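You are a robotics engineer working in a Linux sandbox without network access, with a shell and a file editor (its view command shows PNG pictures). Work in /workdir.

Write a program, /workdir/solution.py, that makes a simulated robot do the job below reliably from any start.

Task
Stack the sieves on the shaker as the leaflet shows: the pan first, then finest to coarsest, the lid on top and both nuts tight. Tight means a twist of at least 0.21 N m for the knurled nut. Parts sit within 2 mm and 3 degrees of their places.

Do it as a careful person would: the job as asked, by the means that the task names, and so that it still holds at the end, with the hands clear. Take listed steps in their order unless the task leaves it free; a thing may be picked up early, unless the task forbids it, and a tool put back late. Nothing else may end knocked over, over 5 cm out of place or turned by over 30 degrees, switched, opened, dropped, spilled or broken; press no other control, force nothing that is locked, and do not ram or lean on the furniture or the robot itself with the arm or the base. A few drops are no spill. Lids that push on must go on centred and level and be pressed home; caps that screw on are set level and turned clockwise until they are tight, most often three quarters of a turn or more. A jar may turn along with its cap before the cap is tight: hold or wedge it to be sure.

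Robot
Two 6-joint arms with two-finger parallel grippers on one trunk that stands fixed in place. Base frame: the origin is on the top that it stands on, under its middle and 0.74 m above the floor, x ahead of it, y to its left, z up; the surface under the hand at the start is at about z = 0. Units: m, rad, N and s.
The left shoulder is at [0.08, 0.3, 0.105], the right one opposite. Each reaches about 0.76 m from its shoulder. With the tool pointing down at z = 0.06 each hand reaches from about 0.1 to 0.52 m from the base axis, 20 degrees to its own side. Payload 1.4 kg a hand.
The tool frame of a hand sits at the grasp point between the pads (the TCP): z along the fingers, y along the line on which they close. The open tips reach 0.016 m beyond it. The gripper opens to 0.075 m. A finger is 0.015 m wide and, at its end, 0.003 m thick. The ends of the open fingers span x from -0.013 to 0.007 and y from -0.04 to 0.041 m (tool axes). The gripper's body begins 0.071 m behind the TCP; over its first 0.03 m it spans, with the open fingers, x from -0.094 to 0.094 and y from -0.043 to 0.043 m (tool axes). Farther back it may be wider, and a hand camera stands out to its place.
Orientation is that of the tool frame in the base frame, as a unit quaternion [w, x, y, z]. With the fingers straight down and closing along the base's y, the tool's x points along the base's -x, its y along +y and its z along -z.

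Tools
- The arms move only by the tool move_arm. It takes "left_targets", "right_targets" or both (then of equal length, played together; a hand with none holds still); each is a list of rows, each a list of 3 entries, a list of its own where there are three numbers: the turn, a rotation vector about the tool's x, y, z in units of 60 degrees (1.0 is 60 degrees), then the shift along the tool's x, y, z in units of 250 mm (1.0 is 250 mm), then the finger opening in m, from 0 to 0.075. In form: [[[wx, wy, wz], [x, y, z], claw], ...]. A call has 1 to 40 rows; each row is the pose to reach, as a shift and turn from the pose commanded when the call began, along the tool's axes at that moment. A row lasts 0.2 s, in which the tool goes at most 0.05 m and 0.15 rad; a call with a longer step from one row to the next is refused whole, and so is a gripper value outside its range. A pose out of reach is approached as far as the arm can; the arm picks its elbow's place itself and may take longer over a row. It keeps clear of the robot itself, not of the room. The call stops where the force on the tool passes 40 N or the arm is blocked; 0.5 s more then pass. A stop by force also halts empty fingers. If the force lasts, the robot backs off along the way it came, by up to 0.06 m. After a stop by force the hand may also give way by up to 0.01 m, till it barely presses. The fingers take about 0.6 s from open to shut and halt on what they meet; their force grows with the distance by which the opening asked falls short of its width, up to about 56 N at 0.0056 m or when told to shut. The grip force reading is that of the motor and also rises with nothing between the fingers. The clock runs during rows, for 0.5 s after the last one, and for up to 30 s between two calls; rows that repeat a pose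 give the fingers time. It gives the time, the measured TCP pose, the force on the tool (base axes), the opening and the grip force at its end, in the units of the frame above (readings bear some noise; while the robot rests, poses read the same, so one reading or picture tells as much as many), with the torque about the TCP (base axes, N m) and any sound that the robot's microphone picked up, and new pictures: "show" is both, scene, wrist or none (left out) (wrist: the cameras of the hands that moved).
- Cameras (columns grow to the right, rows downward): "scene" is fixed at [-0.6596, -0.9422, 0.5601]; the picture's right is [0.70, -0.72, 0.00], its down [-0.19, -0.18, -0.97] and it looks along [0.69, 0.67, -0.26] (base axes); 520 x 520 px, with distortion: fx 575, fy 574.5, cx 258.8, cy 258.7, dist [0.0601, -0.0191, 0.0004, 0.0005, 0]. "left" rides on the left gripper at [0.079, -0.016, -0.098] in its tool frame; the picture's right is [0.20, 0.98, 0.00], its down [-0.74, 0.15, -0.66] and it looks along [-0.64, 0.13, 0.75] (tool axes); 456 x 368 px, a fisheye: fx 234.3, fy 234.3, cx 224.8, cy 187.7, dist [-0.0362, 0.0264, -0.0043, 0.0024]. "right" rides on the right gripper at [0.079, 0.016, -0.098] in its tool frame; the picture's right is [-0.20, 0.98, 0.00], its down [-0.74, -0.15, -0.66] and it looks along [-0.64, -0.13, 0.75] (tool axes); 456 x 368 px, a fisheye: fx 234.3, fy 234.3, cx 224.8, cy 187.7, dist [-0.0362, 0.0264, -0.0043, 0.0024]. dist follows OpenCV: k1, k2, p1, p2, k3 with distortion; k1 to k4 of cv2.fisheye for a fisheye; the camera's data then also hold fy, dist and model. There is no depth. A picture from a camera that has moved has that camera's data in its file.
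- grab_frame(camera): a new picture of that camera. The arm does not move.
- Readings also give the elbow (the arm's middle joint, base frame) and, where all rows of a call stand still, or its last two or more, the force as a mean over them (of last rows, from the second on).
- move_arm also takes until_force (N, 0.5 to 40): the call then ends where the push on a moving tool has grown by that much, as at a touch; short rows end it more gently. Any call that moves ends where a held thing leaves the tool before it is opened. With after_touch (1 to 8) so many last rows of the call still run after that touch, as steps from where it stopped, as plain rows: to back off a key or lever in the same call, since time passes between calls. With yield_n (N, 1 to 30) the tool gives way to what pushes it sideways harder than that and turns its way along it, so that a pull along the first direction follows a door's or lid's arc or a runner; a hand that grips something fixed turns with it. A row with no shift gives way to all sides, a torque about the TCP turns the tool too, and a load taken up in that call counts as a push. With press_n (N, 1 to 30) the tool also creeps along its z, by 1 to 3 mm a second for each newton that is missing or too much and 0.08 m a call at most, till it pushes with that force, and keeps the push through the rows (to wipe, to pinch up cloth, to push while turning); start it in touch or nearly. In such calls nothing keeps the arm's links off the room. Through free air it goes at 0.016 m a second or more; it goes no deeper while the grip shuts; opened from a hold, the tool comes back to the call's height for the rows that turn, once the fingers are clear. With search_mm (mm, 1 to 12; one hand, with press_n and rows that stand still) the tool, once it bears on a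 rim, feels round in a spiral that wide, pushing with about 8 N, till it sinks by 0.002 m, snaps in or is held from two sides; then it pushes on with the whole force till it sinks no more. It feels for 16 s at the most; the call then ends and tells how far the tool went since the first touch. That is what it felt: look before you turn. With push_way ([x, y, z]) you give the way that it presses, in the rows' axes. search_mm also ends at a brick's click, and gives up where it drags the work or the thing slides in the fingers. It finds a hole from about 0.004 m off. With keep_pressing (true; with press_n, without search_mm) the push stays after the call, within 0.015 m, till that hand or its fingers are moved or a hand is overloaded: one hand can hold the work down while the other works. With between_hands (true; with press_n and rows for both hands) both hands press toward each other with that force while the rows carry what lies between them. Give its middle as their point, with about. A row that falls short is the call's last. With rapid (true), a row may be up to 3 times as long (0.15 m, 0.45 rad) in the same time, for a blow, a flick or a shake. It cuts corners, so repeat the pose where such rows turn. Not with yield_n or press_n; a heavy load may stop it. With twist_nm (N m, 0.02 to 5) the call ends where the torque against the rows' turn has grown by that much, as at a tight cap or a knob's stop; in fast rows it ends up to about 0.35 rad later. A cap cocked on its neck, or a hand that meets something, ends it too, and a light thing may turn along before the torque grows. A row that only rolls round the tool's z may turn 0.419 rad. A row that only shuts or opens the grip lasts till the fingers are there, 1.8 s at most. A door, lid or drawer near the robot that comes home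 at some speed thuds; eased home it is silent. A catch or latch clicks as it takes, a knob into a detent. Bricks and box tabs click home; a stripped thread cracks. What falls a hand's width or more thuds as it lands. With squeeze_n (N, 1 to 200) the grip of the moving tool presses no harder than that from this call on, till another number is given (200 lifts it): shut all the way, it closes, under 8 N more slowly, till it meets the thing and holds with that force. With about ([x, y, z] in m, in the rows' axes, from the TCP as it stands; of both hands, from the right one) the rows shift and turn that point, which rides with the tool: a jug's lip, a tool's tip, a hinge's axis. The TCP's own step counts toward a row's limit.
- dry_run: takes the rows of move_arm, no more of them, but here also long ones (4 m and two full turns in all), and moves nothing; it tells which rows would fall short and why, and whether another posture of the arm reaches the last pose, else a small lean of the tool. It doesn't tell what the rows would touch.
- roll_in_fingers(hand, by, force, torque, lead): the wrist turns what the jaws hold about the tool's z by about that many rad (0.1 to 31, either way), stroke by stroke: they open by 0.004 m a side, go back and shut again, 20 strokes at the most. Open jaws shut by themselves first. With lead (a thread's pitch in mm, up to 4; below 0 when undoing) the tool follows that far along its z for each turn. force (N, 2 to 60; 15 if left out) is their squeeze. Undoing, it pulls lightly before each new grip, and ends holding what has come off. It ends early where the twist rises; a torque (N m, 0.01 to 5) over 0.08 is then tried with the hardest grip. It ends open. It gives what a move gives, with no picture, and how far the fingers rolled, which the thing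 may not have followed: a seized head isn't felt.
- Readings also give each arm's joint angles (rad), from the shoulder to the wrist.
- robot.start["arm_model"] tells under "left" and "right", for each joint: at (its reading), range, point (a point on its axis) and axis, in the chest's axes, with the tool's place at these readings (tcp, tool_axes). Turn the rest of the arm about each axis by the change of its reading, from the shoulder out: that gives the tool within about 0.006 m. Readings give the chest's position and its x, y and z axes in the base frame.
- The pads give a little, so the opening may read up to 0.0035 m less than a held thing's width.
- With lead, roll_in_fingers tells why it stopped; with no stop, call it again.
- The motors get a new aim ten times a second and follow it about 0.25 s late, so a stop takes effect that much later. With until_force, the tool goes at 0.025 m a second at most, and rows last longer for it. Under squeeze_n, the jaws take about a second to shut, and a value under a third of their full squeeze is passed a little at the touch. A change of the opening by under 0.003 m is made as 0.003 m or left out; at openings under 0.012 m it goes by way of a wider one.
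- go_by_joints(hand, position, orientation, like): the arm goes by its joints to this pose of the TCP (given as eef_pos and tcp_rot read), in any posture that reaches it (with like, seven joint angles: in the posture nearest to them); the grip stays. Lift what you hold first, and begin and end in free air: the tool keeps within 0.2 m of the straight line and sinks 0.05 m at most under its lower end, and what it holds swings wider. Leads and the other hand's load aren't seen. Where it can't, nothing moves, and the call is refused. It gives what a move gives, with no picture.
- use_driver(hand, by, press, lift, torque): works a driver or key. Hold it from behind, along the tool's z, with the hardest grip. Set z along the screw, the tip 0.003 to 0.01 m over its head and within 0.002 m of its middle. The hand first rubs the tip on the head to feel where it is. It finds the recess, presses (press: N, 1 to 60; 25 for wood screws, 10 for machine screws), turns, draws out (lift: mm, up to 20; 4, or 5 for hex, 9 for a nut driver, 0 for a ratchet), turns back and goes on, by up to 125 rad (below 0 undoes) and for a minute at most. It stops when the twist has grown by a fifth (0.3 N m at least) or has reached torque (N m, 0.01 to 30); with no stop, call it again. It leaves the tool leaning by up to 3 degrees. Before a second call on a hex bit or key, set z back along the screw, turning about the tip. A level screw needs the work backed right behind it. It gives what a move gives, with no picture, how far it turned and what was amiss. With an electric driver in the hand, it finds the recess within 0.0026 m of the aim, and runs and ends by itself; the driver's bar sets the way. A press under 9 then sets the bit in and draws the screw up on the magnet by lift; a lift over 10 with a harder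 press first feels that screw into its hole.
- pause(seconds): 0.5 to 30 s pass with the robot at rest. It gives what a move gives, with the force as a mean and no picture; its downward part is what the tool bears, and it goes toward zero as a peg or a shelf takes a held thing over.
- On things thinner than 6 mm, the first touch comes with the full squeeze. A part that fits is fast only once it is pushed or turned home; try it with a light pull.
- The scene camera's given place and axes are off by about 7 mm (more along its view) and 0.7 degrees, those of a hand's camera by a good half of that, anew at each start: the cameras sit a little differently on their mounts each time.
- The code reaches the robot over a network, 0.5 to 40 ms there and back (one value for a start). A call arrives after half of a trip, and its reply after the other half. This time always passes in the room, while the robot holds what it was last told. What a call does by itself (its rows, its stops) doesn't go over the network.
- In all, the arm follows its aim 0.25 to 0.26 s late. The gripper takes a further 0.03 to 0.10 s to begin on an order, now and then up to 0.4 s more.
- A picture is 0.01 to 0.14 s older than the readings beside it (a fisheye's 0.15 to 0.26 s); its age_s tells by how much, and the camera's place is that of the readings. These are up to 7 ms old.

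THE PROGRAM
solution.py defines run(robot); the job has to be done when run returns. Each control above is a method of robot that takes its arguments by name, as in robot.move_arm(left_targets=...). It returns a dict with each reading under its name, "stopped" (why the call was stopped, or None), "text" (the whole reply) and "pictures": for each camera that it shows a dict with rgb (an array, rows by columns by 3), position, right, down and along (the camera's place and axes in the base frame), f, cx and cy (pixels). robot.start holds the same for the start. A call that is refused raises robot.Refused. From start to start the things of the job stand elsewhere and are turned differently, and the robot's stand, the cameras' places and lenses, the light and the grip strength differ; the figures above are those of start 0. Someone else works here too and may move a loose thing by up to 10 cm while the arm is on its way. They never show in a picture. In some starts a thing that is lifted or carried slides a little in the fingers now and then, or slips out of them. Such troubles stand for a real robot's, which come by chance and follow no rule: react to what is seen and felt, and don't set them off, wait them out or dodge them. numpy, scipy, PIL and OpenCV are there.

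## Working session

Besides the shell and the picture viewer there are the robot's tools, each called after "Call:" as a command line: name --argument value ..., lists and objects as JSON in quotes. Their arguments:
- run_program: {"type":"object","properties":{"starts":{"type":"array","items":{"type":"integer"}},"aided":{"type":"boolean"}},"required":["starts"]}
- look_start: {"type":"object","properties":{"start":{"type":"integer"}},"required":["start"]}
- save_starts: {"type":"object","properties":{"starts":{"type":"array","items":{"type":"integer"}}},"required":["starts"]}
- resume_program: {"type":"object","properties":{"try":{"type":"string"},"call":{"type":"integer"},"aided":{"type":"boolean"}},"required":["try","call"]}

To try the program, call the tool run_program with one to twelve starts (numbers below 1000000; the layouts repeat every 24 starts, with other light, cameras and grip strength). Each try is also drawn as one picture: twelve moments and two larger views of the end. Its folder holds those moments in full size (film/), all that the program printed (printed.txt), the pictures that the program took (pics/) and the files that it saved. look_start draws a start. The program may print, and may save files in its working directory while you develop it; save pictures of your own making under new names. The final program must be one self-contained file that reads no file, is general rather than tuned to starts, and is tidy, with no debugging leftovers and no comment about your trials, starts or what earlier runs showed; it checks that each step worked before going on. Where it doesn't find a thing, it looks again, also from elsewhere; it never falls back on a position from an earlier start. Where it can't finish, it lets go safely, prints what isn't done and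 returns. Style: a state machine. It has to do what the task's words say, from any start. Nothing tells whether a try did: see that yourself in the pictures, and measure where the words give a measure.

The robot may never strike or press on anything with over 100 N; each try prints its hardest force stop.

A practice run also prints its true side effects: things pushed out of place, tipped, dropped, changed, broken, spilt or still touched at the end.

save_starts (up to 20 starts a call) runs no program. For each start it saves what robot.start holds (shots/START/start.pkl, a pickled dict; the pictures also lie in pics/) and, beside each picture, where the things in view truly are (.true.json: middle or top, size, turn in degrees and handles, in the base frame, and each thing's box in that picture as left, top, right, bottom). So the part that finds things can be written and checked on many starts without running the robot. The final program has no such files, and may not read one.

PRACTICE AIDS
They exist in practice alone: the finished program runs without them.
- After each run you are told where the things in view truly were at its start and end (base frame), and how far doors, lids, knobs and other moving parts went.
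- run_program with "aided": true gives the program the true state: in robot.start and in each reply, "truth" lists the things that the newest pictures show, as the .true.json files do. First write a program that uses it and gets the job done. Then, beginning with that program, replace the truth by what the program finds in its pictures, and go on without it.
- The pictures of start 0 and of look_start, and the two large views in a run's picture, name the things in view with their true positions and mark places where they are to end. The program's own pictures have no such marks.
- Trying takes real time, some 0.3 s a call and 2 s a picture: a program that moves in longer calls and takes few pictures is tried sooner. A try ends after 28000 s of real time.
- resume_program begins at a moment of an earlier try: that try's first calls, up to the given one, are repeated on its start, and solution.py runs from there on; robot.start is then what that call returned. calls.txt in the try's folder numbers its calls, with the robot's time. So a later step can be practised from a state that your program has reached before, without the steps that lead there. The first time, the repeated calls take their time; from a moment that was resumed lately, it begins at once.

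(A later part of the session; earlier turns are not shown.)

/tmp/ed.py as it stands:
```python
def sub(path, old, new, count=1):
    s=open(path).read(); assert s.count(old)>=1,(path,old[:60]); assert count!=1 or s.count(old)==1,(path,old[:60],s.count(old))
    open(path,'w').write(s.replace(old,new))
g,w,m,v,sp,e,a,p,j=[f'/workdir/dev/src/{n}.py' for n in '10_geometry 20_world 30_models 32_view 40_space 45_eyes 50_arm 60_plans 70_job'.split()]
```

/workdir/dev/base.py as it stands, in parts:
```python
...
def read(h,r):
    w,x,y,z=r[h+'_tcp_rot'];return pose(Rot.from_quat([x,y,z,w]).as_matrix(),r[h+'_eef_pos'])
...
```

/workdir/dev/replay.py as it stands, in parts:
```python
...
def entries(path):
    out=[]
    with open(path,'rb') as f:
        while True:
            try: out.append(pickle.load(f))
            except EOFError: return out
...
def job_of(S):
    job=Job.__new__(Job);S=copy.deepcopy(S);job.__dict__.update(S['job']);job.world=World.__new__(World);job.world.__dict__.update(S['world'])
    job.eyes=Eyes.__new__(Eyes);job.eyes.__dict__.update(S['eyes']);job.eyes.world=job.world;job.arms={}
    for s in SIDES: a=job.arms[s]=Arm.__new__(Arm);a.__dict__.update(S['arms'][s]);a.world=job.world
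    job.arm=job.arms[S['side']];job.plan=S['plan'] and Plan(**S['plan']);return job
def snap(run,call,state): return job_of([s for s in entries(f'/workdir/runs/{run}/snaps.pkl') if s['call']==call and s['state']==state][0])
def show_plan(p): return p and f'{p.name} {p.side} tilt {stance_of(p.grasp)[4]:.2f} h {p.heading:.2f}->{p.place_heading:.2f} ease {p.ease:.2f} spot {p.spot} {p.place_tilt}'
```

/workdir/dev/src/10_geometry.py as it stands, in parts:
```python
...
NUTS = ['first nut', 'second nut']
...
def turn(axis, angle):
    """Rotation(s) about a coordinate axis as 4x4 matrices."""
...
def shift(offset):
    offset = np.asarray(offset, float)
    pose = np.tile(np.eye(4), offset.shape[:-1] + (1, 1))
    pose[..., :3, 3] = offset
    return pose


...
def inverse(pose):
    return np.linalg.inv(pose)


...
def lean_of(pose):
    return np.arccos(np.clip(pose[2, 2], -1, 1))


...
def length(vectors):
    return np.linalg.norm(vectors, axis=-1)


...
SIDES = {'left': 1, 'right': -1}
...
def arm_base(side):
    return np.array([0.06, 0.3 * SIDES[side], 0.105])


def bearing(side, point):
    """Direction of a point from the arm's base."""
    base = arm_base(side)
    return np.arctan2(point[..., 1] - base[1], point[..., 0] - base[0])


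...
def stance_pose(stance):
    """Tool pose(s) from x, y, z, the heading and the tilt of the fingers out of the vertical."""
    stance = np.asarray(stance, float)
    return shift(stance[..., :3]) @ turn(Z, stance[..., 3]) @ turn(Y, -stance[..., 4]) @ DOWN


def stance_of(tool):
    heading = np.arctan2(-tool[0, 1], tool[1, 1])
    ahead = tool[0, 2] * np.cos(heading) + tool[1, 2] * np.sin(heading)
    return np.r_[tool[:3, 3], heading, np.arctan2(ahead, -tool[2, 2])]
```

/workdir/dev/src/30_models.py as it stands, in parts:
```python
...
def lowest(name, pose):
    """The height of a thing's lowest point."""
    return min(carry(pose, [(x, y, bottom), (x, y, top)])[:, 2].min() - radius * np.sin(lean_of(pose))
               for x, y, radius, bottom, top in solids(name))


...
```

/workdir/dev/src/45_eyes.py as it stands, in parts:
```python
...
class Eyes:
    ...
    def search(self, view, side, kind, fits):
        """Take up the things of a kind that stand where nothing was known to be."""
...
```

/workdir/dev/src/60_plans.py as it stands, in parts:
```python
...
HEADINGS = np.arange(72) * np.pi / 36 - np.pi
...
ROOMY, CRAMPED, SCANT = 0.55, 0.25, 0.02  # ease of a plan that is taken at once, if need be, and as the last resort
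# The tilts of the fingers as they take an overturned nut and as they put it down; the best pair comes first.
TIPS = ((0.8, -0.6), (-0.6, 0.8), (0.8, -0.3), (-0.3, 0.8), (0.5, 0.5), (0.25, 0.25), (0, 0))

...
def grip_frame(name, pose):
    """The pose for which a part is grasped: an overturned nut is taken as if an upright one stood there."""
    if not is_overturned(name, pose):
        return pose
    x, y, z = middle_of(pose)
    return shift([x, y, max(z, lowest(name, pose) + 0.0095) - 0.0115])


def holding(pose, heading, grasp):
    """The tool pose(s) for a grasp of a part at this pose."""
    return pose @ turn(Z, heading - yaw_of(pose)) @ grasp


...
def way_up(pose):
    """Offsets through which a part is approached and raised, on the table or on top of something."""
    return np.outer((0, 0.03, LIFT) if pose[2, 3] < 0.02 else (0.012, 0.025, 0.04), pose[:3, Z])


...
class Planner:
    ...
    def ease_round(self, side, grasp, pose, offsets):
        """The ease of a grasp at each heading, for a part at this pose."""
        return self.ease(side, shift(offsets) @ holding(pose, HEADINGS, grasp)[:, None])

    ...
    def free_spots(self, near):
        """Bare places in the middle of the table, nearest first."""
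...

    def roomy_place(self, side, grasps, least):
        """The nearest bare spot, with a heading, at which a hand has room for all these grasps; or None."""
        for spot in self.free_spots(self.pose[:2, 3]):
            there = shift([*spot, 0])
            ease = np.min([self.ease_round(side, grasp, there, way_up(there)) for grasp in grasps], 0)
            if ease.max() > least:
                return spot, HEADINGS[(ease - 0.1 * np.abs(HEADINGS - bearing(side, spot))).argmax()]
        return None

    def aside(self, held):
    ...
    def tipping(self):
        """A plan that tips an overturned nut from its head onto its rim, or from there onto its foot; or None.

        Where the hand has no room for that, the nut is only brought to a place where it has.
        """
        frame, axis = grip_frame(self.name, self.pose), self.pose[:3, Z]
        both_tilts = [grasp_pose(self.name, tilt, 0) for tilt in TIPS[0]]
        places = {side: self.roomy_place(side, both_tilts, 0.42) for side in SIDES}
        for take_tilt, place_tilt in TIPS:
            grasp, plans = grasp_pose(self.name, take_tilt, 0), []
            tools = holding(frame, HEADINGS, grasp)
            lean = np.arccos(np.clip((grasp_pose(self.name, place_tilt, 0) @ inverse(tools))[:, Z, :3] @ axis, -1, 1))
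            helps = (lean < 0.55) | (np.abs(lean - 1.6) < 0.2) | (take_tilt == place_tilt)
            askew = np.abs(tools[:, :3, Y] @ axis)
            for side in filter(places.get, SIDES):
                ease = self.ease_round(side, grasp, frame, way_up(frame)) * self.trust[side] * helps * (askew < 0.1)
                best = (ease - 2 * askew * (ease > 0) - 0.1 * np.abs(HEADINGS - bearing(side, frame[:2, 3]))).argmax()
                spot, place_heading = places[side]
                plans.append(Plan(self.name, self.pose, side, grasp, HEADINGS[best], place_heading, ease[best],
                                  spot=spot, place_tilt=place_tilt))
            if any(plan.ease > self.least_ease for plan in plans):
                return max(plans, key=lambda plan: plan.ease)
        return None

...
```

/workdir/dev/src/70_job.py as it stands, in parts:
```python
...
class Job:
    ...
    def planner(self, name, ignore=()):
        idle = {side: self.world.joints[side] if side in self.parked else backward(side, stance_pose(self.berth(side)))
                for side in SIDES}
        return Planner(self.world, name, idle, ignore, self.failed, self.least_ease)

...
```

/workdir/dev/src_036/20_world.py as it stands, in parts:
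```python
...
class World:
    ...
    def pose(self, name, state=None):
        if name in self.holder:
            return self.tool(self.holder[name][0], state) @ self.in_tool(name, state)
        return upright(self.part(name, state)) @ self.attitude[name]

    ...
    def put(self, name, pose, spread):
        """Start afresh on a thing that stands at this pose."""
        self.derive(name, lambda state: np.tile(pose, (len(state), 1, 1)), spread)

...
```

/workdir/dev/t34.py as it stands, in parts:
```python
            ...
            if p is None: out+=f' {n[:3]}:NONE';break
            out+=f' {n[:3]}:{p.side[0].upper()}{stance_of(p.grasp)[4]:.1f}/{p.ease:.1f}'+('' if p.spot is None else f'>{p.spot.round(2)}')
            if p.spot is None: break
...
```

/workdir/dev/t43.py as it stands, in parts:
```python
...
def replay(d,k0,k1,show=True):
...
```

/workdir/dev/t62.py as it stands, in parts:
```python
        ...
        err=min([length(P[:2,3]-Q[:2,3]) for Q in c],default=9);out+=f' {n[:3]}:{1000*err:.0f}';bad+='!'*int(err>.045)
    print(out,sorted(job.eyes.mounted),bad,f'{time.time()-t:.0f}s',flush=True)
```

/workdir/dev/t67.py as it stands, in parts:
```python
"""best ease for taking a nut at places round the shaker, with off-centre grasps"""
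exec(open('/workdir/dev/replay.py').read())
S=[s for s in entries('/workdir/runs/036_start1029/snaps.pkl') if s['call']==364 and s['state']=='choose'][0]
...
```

```bash
cd /workdir; export OMP_NUM_THREADS=1 OPENBLAS_NUM_THREADS=1; cat > /tmp/e5.py <<'EOF'
exec(open('/tmp/ed.py').read())
sub(p,'''    def roomy_place(self, side, grasps, least):
        """The nearest bare spot, with a heading, at which a hand has room for all these grasps; or None."""
        for spot in self.free_spots(self.pose[:2, 3]):
            there = shift([*spot, 0])
            ease = np.min([self.ease_round(side, grasp, there, way_up(there)) for grasp in grasps], 0)
            if ease.max() > least:
                return spot, HEADINGS[(ease - 0.1 * np.abs(HEADINGS - bearing(side, spot))).argmax()]
        return None
''','''    def roomy_place(self, side, grasps, enough):
        """The nearest bare spot, with a heading, that has enough ease for all these grasps, else the best; or None."""
        most, place = self.least_ease, None
        for spot in self.free_spots(self.pose[:2, 3]):
            there = shift([*spot, 0])
            ease = np.min([self.ease_round(side, grasp, there, way_up(there)) for grasp in grasps], 0)
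            best = (ease.clip(0) * (1 - 0.15 * np.abs(HEADINGS - bearing(side, spot)))).argmax()
            if ease[best] > most:
                most, place = ease[best], (spot, HEADINGS[best])
            if most > enough:
                break
        return place
''')
sub(p,"self.roomy_place(side, both_tilts, 0.42)","self.roomy_place(side, both_tilts, 0.35)")
EOF
python /tmp/e5.py; grep -h "> reach_nut" runs/040_*/notes.txt | awk '{print $7,$8,$9,$11,$13}' | sort | uniq -c | sort -k6 -n | head -50; echo; grep -h "> reach_nut" runs/036_*/notes.txt | awk '{print $7,$8,$9,$11,$13}' | sort | uniq -c | sort -k6 -n | head -20
```

```text
      1 left tilt 0.82 0.35->-1.22 0.51
      1 right tilt 0.82 1.48->-0.09 0.52
      1 right tilt 0.82 1.22->-0.35 0.53
      1 left tilt 0.82 0.17->-1.40 0.54
      1 left tilt 0.82 0.35->-1.22 0.54
      1 right tilt 0.82 1.31->-0.26 0.54
      1 left tilt 0.82 0.09->-1.31 0.56
      1 left tilt 0.82 0.17->-1.40 0.57
      1 right tilt 0.82 1.48->-0.09 0.57
      1 left tilt 0.82 0.35->-1.22 0.58
      1 left tilt 0.82 0.44->-1.13 0.58
      1 right tilt 0.82 0.87->-0.52 0.58
      1 left tilt 0.82 0.44->-1.13 0.59
      1 left tilt 0.82 0.61->-0.79 0.59
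      1 left tilt 0.82 0.09->-1.31 0.60
      1 left tilt 0.82 0.61->-0.79 0.60
      1 right tilt 0.82 1.48->0.09 0.60
      1 left tilt 0.82 0.44->-1.13 0.61
      1 left tilt 0.82 0.09->-1.31 0.62
      1 left tilt 0.82 0.17->-1.40 0.62
      1 right tilt 0.82 1.31->0.09 0.62
      1 left tilt 0.82 0.61->-0.79 0.63
      2 left tilt 0.82 0.26->-1.31 0.63
      2 left tilt 0.82 0.70->-0.70 0.63
      1 left tilt 0.82 0.61->-0.79 0.64
      1 right tilt 0.82 0.87->-0.52 0.64
      1 right tilt 0.82 1.40->0.17 0.64
      2 left tilt 0.82 0.52->-0.87 0.64
      1 left tilt 0.82 0.09->-1.31 0.65
      2 right tilt 0.82 1.31->-0.09 0.65
      1 left tilt 0.82 0.26->-1.13 0.66
      1 right tilt 0.82 1.13->-0.26 0.66
      1 right tilt 0.82 1.31->0.09 0.66
      2 left tilt 0.82 0.96->-0.44 0.66
      1 left tilt 0.82 0.09->-1.31 0.67
      1 left tilt 0.82 0.17->-1.22 0.67
      1 left tilt 0.82 0.26->-1.13 0.67
      1 left tilt 0.82 0.26->-1.13 0.68
      1 right tilt 0.82 1.22->-0.17 0.68

      1 left tilt 0.82 0.70->-0.87 0.50
      1 right tilt 0.82 1.48->-0.09 0.51
      1 left tilt 0.82 0.70->-0.87 0.53
      2 left tilt 0.82 0.09->-1.31 0.53
      1 left tilt 0.82 1.05->-0.52 0.54
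      1 right tilt 0.82 1.40->-0.17 0.56
      2 left tilt 0.82 0.35->-1.22 0.57
      1 left tilt 0.82 0.44->-1.13 0.58
      1 left tilt 0.82 0.44->-1.13 0.59
      1 left tilt 0.82 0.09->-1.31 0.60
      1 left tilt 0.82 0.17->-1.40 0.60
      1 left tilt 0.82 0.09->-1.31 0.61
      1 left tilt 0.82 0.17->-1.40 0.61
      1 left tilt 0.82 0.35->-1.22 0.61
      1 left tilt 0.82 0.44->-1.13 0.61
      1 right tilt 0.82 1.48->-0.09 0.61
      1 left tilt 0.82 0.09->-1.31 0.62
      1 left tilt 0.82 0.52->-0.87 0.64
      2 left tilt 0.82 0.17->-1.40 0.64
      1 left tilt 0.82 0.44->-1.13 0.65
```

```bash
cd /workdir; export OMP_NUM_THREADS=1 OPENBLAS_NUM_THREADS=1; cat > dev/t68.py <<'EOF'
"""Monte Carlo of the planner for fallen nuts, in the calibrated worlds of logged runs"""
exec(open('/workdir/dev/replay.py').read())
rng=np.random.default_rng(int(sys.argv[1]));runs=sorted(glob.glob('/workdir/runs/040_*')+glob.glob('/workdir/runs/036_*'))[int(sys.argv[1])%2::2];n=bad=0
for run in runs:
    S=[s for s in entries(run+'/snaps.pkl') if s['state']=='choose' and 'lid' in s['job']['seated'] and sum(k in NUTS for k in s['job']['seated'])==1]
    if not S: continue
    for trial in range(int(sys.argv[2])):
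        job=job_of(S[0]);job.failed=[];job.parked=set();W=job.world;sh=W.pose('shaker')[:2,3];N=[k for k in NUTS if k not in job.seated][0];rods=[r for r in (1,-1) if r not in job.seated.values()]
        while True:
            xy=sh+rng.normal(0,1,2)*(.12,.17)-(.04,0);d=np.abs(xy-sh)
            if (d[0]>.089 or d[1]>.109) and xy[0]>.03 and min(length(xy-arm_base(s)[:2]) for s in SIDES)>.06 and length(xy)>.08: break
        lean=rng.choice([0,np.pi,np.pi,np.pi/2,.73]);P=turn(Z,rng.uniform(-3.14,3.14))@turn(Y,lean);P=shift([*xy,-lowest(N,P)])@P
        W.put(N,P,[.001]*6);W.sites.append(xy);out='';t=time.time();ok=False
        for k in range(6):
            p=None
            for job.least_ease in (CRAMPED,SCANT):
                p=p or job.planner(N).best(rods)
            if p is None: out+=' NONE';break
            out+=f' {p.side[0]}{stance_of(p.grasp)[4]:.1f}/{p.place_tilt}/{p.ease:.2f}'+('' if p.spot is None else f'>{p.spot.round(2)}')
            if p.spot is None: ok=True;break
            tool=holding(grip_frame(N,W.pose(N)),p.heading,p.grasp);held=inverse(tool)@W.pose(N)
            Q=stance_pose([0,0,0,p.place_heading,stance_of(p.grasp)[4] if p.place_tilt is None else p.place_tilt])@held;l=lean_of(Q)
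            way=np.arctan2(Q[1,2],Q[0,2]);l=0 if l<.6 else np.pi if l>2.2 else np.pi/2 if l>1.1 else .73
            Q=turn(Z,way)@turn(Y,l);W.put(N,shift([*p.spot,-lowest(N,Q)])@Q,[.001]*6)
        n+=1;bad+=not ok
        print('ok ' if ok else 'BAD',run[-9:],f'at {xy.round(2)} rel {(xy-sh).round(2)} lean {lean:.1f}',out,f'{time.time()-t:.0f}s',flush=True)
print(n,bad)
EOF
(timeout 560 python dev/t68.py 0 8 > /tmp/mc0.txt) & timeout 560 python dev/t68.py 1 8 > /tmp/mc1.txt; wait; cat /tmp/mc0.txt /tmp/mc1.txt | grep -c "^ok"; cat /tmp/mc0.txt /tmp/mc1.txt | grep -v "^ok"; head -30 /tmp/mc0.txt
```

```text
166
BAD start1008 at [ 0.35 -0.12] rel [-0.03 -0.13] lean 0.7  NONE 2s
BAD start1049 at [0.34 0.33] rel [-0.04  0.11] lean 1.6  NONE 3s
BAD 6_start27 at [0.25 0.25] rel [-0.13  0.04] lean 0.7  NONE 3s
BAD 6_start76 at [0.36 0.33] rel [-0.02  0.12] lean 1.6  NONE 2s
BAD 6_start81 at [0.49 0.01] rel [ 0.12 -0.  ] lean 1.6  NONE 1s
BAD 6_start94 at [0.27 0.2 ] rel [-0.09  0.09] lean 1.6  NONE 1s
BAD 6_start94 at [0.49 0.17] rel [0.13 0.06] lean 1.6  NONE 1s
BAD _start102 at [ 0.54 -0.15] rel [0.17 0.03] lean 0.7  NONE 2s
BAD _start115 at [ 0.57 -0.06] rel [ 0.2  -0.07] lean 0.7  NONE 1s
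96 9
BAD start1029 at [ 0.59 -0.27] rel [ 0.21 -0.19] lean 0.7  NONE 2s
BAD 6_start79 at [0.19 0.26] rel [-0.18  0.15] lean 1.6  NONE 2s
BAD 6_start87 at [0.03 0.41] rel [-0.34  0.1 ] lean 3.1  NONE 1s
BAD _start113 at [0.12 0.32] rel [-0.25  0.11] lean 1.6  NONE 3s
BAD _start113 at [0.23 0.29] rel [-0.15  0.07] lean 0.7  NONE 3s
BAD _start113 at [0.37 0.08] rel [-0.01 -0.13] lean 1.6  NONE 3s
BAD _start113 at [0.55 0.16] rel [ 0.17 -0.05] lean 1.6  NONE 4s
BAD _start118 at [0.26 0.15] rel [-0.1   0.03] lean 0.7  NONE 1s
BAD _start118 at [0.38 0.24] rel [0.01 0.13] lean 0.7  NONE 1s
88 9
ok  start1008 at [0.27 0.07] rel [-0.1   0.06] lean 3.1  l0.8/-0.6/0.76>[0.22 0.12] r0.8/-0.6/0.92>[ 0.22 -0.12] l0.7/None/0.73 2s
ok  start1008 at [ 0.25 -0.21] rel [-0.12 -0.22] lean 1.6  l0.8/-0.6/0.92>[0.22 0.12] l0.7/None/0.73 1s
ok  start1008 at [ 0.34 -0.39] rel [-0.04 -0.4 ] lean 3.1  r0.8/-0.6/0.76>[ 0.34 -0.4 ] r0.8/-0.6/0.69>[ 0.34 -0.4 ] r0.6/None/0.73>[ 0.3  -0.16] l0.7/None/0.73 6s
ok  start1008 at [ 0.25 -0.08] rel [-0.13 -0.09] lean 0.0  l0.7/None/0.73 0s
ok  start1008 at [0.39 0.18] rel [0.01 0.18] lean 3.1  l0.8/-0.6/0.76>[0.3  0.24] r0.8/-0.6/0.92>[ 0.26 -0.12] l0.7/None/0.73 2s
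ok  start1008 at [0.26 0.07] rel [-0.12  0.06] lean 0.0  l0.7/None/0.73 0s
BAD start1008 at [ 0.35 -0.12] rel [-0.03 -0.13] lean 0.7  NONE 2s
ok  start1008 at [ 0.36 -0.16] rel [-0.01 -0.17] lean 0.7  r-0.3/0.8/0.27>[ 0.3  -0.16] l0.7/None/0.73 1s
ok  start1049 at [0.26 0.19] rel [-0.12 -0.02] lean 0.0  l0.7/None/0.72 0s
ok  start1049 at [0.19 0.47] rel [-0.19  0.26] lean 0.7  l-0.3/0.8/0.33>[0.18 0.48] l0.7/None/0.72 2s
ok  start1049 at [0.3  0.46] rel [-0.08  0.25] lean 1.6  l0.8/-0.6/0.90>[0.3  0.48] l0.7/None/0.72 1s
ok  start1049 at [0.49 0.28] rel [0.12 0.06] lean 1.6  l0.5/0.5/0.37>[0.34 0.48] l-0.6/0.8/0.48>[0.34 0.48] l0.7/None/0.72 3s
BAD start1049 at [0.34 0.33] rel [-0.04  0.11] lean 1.6  NONE 3s
ok  start1049 at [0.39 0.33] rel [0.01 0.12] lean 3.1  l0.8/-0.6/0.27>[0.34 0.48] l0.8/-0.6/0.68>[0.34 0.48] l0.7/None/0.72 3s
ok  start1049 at [0.26 0.14] rel [-0.12 -0.07] lean 0.7  l0.8/-0.3/0.94>[ 0.26 -0.  ] l0.7/None/0.72 2s
ok  start1049 at [0.28 0.27] rel [-0.1   0.06] lean 0.0  l0.6/None/0.39 4s
ok  6_start27 at [0.53 0.43] rel [0.15 0.22] lean 0.0  l0.7/None/0.73 0s
ok  6_start27 at [0.34 0.32] rel [-0.03  0.12] lean 3.1  l-0.6/0.8/0.53>[0.26 0.44] l-0.3/0.8/0.74>[0.26 0.44] l0.7/None/0.73 2s
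ok  6_start27 at [0.26 0.52] rel [-0.11  0.31] lean 3.1  l0.8/-0.6/0.76>[0.26 0.48] l0.8/-0.6/0.64>[0.26 0.48] l0.7/None/0.73 2s
ok  6_start27 at [0.58 0.24] rel [0.2  0.03] lean 0.7  l0.8/-0.3/0.47>[0.3  0.48] l0.7/None/0.73 2s
ok  6_start27 at [0.29 0.02] rel [-0.09 -0.19] lean 1.6  l0.8/-0.6/0.92>[0.26 0.44] l0.7/None/0.73 2s
ok  6_start27 at [0.41 0.43] rel [0.03 0.22] lean 1.6  l0.8/-0.6/0.92>[0.3  0.48] l0.7/None/0.73 1s
ok  6_start27 at [0.54 0.16] rel [ 0.16 -0.05] lean 0.0  l0.7/None/0.73 0s
BAD 6_start27 at [0.25 0.25] rel [-0.13  0.04] lean 0.7  NONE 3s
ok  6_start76 at [ 0.17 -0.03] rel [-0.2  -0.24] lean 0.7  r0.5/0.5/0.95>[ 0.22 -0.08] r-0.3/0.8/0.74>[ 0.22 -0.08] l0.7/None/0.73 4s
ok  6_start76 at [0.32 0.03] rel [-0.06 -0.18] lean 0.7  l0.5/0.5/1.00>[0.26 0.44] l-0.3/0.8/0.82>[0.26 0.44] l0.7/None/0.73 3s
ok  6_start76 at [0.18 0.09] rel [-0.19 -0.12] lean 0.7  l0.8/-0.3/0.47>[0.22 0.44] l0.7/None/0.73 2s
BAD 6_start76 at [0.36 0.33] rel [-0.02  0.12] lean 1.6  NONE 2s
ok  6_start76 at [0.51 0.33] rel [0.13 0.12] lean 1.6  l0.5/0.5/1.00>[0.3  0.48] l-0.6/0.8/0.51>[0.3  0.48] l0.7/None/0.73 2s
ok  6_start76 at [0.43 0.35] rel [0.05 0.14] lean 3.1  l0.8/-0.6/0.76>[0.3  0.48] l0.8/-0.6/0.82>[0.3  0.48] l0.7/None/0.73 2s
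```

```bash
cd /workdir; export OMP_NUM_THREADS=1 OPENBLAS_NUM_THREADS=1; cat > /tmp/t4.py <<'EOF'
import glob,re
for f in sorted(glob.glob('/workdir/runs/0[234]*/notes.txt')):
    if f.split('/')[-2][:3] not in('025','027','028','029','030','031','032','033','036','040'): continue
    L=open(f).read().split('\n');name=None
    for i,l in enumerate(L):
        m=re.search(r'> approach #\d+ (\w+( \w+)?) (left|right)',l)
        if m: name=m.group(1)
        if 'EXC' in l and 'left the tool' in l:
            at=re.search(r'\[(.*)\]',[x for x in L[i-3:i] if 'STOPPED' in x][0]).group(1).split()[:3]
            nxt=[j for j in range(i,len(L)) if '> take' in L[j] and any(name in x and '> approach' in x for x in L[j-4:j])]
            t=re.search(r'true (.*)',L[nxt[0]-1]) if nxt else None
            print(f.split('/')[-2],name,at,t and t.group(1))
EOF
python /tmp/t4.py
```

```text
025_start27 second nut ['0.1318', '0.03', '0.0941'] [0.154 0.006 0.008] yaw -43.0 tilt 180
025_start27 second nut ['0.1585', '0.0039', '0.0916'] [ 0.148 -0.004  0.008] yaw -71.0 tilt 0
025_start27 second nut ['0.2403', '0.0564', '0.1898'] [0.199 0.022 0.008] yaw -74.0 tilt 0
025_start30 green sieve ['0.2516', '-0.3323', '0.0903'] [ 0.216 -0.364  0.017] yaw 114.0 tilt 0
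025_start38 yellow sieve ['0.446', '0.2697', '0.1058'] [0.437 0.286 0.017] yaw -146.0 tilt 0
027_start48 red sieve ['0.2636', '0.0975', '0.1989'] [0.256 0.198 0.017] yaw -83.0 tilt 0
027_start50 blue sieve ['0.2707', '0.2635', '0.0977'] [0.248 0.31  0.017] yaw 38.0 tilt 0
027_start60 blue sieve ['0.2626', '0.4499', '0.102'] [0.218 0.446 0.017] yaw -42.0 tilt 0
036_start1029 blue sieve ['0.2124', '-0.0516', '0.1549'] [ 0.224 -0.074  0.017] yaw -131.0 tilt 0
036_start1029 first nut ['0.4315', '0.0122', '0.232'] [ 0.259 -0.187  0.008] yaw -121.0 tilt 0
036_start1029 second nut ['0.288', '-0.1803', '0.1939'] None
036_start1087 pan ['0.286', '-0.0649', '0.1223'] [ 0.348 -0.154  0.017] yaw -90.0 tilt 0
036_start1087 lid ['0.4178', '-0.1253', '0.1261'] [ 0.405 -0.117  0.019] yaw 90.0 tilt 0
036_start54 green sieve ['0.2543', '-0.3063', '0.1174'] [ 0.21  -0.371  0.017] yaw 118.0 tilt 0
036_start76 lid ['0.4379', '-0.12', '0.1323'] [ 0.424 -0.116  0.019] yaw 176.0 tilt 0
036_start81 blue sieve ['0.1804', '0.1685', '0.1006'] [0.227 0.145 0.017] yaw 74.0 tilt 0
036_start81 yellow sieve ['0.4074', '0.3152', '0.1283'] [0.418 0.41  0.017] yaw -35.0 tilt 0
036_start81 black sieve ['0.404', '0.1882', '0.0999'] [0.447 0.205 0.017] yaw -100.0 tilt 0
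036_start81 second nut ['0.1184', '0.215', '0.0843'] [0.124 0.208 0.008] yaw -58.0 tilt 0
036_start87 red sieve ['0.1824', '0.4805', '0.1939'] [0.209 0.505 0.017] yaw -120.0 tilt 0
036_start87 second nut ['0.2546', '0.1548', '0.078'] [0.261 0.155 0.008] yaw -29.0 tilt 0
036_start94 second nut ['0.2739', '0.107', '0.2732'] [ 0.342 -0.027  0.014] yaw -16.0 tilt 90
036_start94 second nut ['0.3027', '-0.0847', '0.0353'] [ 0.359 -0.113  0.008] yaw 175.0 tilt 180
036_start94 second nut ['0.3003', '-0.0814', '0.0798'] [ 0.279 -0.103  0.008] yaw 59.0 tilt 0
036_start95 pan ['0.3159', '-0.3669', '0.0997'] [ 0.3   -0.408  0.017] yaw 146.0 tilt 0
036_start95 pan ['0.2705', '-0.3692', '0.105'] [ 0.31  -0.413  0.017] yaw 147.0 tilt 0
036_start95 yellow sieve ['0.5092', '0.3582', '0.1027'] [0.479 0.398 0.017] yaw 100.0 tilt 0
040_start100 pan ['0.1542', '-0.0029', '0.1136'] [ 0.154 -0.052  0.017] yaw 133.0 tilt 0
040_start101 first nut ['0.3503', '0.1669', '0.2713'] [0.367 0.317 0.008] yaw -171.0 tilt 0
040_start104 lid ['0.4201', '-0.1678', '0.1304'] [ 0.417 -0.165  0.019] yaw -92.0 tilt 0
040_start104 second nut ['0.3101', '-0.0067', '0.2582'] [0.152 0.007 0.008] yaw -178.0 tilt 180
040_start104 second nut ['0.1604', '0.087', '0.0949'] [0.148 0.075 0.008] yaw 156.0 tilt 180
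040_start111 second nut ['0.2142', '0.1904', '0.1055'] [0.207 0.195 0.008] yaw 74.0 tilt 0
040_start111 second nut ['0.2453', '0.2106', '0.1588'] [0.248 0.201 0.008] yaw 137.0 tilt 180
040_start115 black sieve ['0.4529', '0.217', '0.0985'] [0.496 0.241 0.017] yaw -90.0 tilt 0
040_start116 pan ['0.2779', '-0.2129', '0.1029'] [ 0.273 -0.231  0.017] yaw 151.0 tilt 0
040_start117 second nut ['0.2325', '-0.2027', '0.0897'] None
```

```bash
cd /workdir; export OMP_NUM_THREADS=1 OPENBLAS_NUM_THREADS=1; cat > /tmp/e6.py <<'EOF'
exec(open('/tmp/ed.py').read())
sub(p,"TIPS = ((0.8, -0.6), (-0.6, 0.8), (0.8, -0.3), (-0.3, 0.8), (0.5, 0.5), (0.25, 0.25), (0, 0))",
"TIPS = ((0.8, -0.6), (-0.6, 0.8), (0.8, -0.3), (-0.3, 0.8), *[(tilt, tilt) for tilt in (0.5, 0.25, 0, 0.8, -0.3, -0.6)])")
sub(p,'''            askew = np.abs(tools[:, :3, Y] @ axis)
            for side in filter(places.get, SIDES):
                ease = self.ease_round(side, grasp, frame, way_up(frame)) * self.trust[side] * helps * (askew < 0.1)
                best = (ease - 2 * askew * (ease > 0) - 0.1 * np.abs(HEADINGS - bearing(side, frame[:2, 3]))).argmax()
''','''            askew = np.abs(tools[:, :3, Y] @ axis)
            helps &= askew < (0.3 if self.least_ease < CRAMPED else 0.1)
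            for side in filter(places.get, SIDES):
                ease = self.ease_round(side, grasp, frame, way_up(frame)) * self.trust[side] * helps
                merit = ease - 2 * askew - 0.1 * np.abs(HEADINGS - bearing(side, frame[:2, 3]))
                best = np.where(ease > self.least_ease, merit, -9).argmax()
''')
EOF
python /tmp/e6.py; awk 'length>120' dev/src/*.py; (timeout 570 python dev/t68.py 0 8 > /tmp/mc0.txt) & timeout 570 python dev/t68.py 1 8 > /tmp/mc1.txt; wait; cat /tmp/mc0.txt /tmp/mc1.txt | grep -c "^ok"; cat /tmp/mc0.txt /tmp/mc1.txt | grep -v "^ok"; cat /tmp/mc0.txt /tmp/mc1.txt | awk '{print $NF}' | sort -n | tail -3
```

```text
179
BAD start1049 at [0.34 0.33] rel [-0.04  0.11] lean 1.6  NONE 3s
BAD 6_start76 at [0.36 0.33] rel [-0.02  0.12] lean 1.6  NONE 3s
BAD 6_start94 at [0.27 0.2 ] rel [-0.09  0.09] lean 1.6  NONE 1s
96 3
BAD 6_start87 at [0.03 0.41] rel [-0.34  0.1 ] lean 3.1  NONE 1s
BAD _start113 at [0.12 0.32] rel [-0.25  0.11] lean 1.6  NONE 2s
88 2
6s
7s
8s
```

```bash
cd /workdir && ls && ls dev dev/src && wc -l dev/src/* && cat dev/make.sh
```

```text
__pycache__
dev
pics
runs
shots
solution.py
start0
view
dev:
ba.py
base.py
cams.pkl
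cols.pkl
crops.py
drop.py
endpics.py
eng0.py
eng1.py
final_a.py
kin0.py
lib.py
logger.py
make.sh
mkresume.py
mont.py
montage.py
obs.pkl
replay.py
resume.py
rig.py
rig2.py
ringcases.pkl
sag.pkl
sh.pkl
sh2.pkl
sh3.pkl
show.py
show2.py
src
src_025
src_036
src_a
stop.py
sweep.pkl
t1.py
t10.py
t11.py
t12.py
t13.py
t14.py
t15.py
t16.py
t17.py
t18.py
t19.py
t2.py
t20.py
t21.py
t22.py
t23.py
t24.py
t25.py
t26.py
t27.py
t28.py
t29.py
t3.py
t30.py
t31.py
t32.py
t33.py
t34.py
t35.py
t36.py
t37.py
t38.py
t39.py
t4.py
t40.py
t41.py
t42.py
t43.py
t44.py
t45.py
t46.py
t47.py
t48.py
t49.py
t5.py
t50.py
t51.py
t52.py
t53.py
t54.py
t55.py
t56.py
t57.py
t58.py
t59.py
t6.py
t60.py
t61.py
t62.py
t63.py
t64.py
t65.py
t66.py
t67.py
t68.py
t7.py
t8.py
t9.py
table.py
w.py
x14.py
x17.py
x20.py
x21.py
x22.py
x23.py
zoom.py

dev/src:
10_geometry.py
20_world.py
30_models.py
32_view.py
40_space.py
45_eyes.py
50_arm.py
60_plans.py
70_job.py
   191 dev/src/10_geometry.py
   139 dev/src/20_world.py
   184 dev/src/30_models.py
   207 dev/src/32_view.py
   166 dev/src/40_space.py
   359 dev/src/45_eyes.py
   186 dev/src/50_arm.py
   237 dev/src/60_plans.py
   607 dev/src/70_job.py
  2276 total
#!/bin/sh
# make.sh [extra files]: concatenate the modules into solution.py
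cd /workdir; cat dev/src/*.py "$@" > solution.py; python -m py_compile solution.py && wc -l solution.py
```

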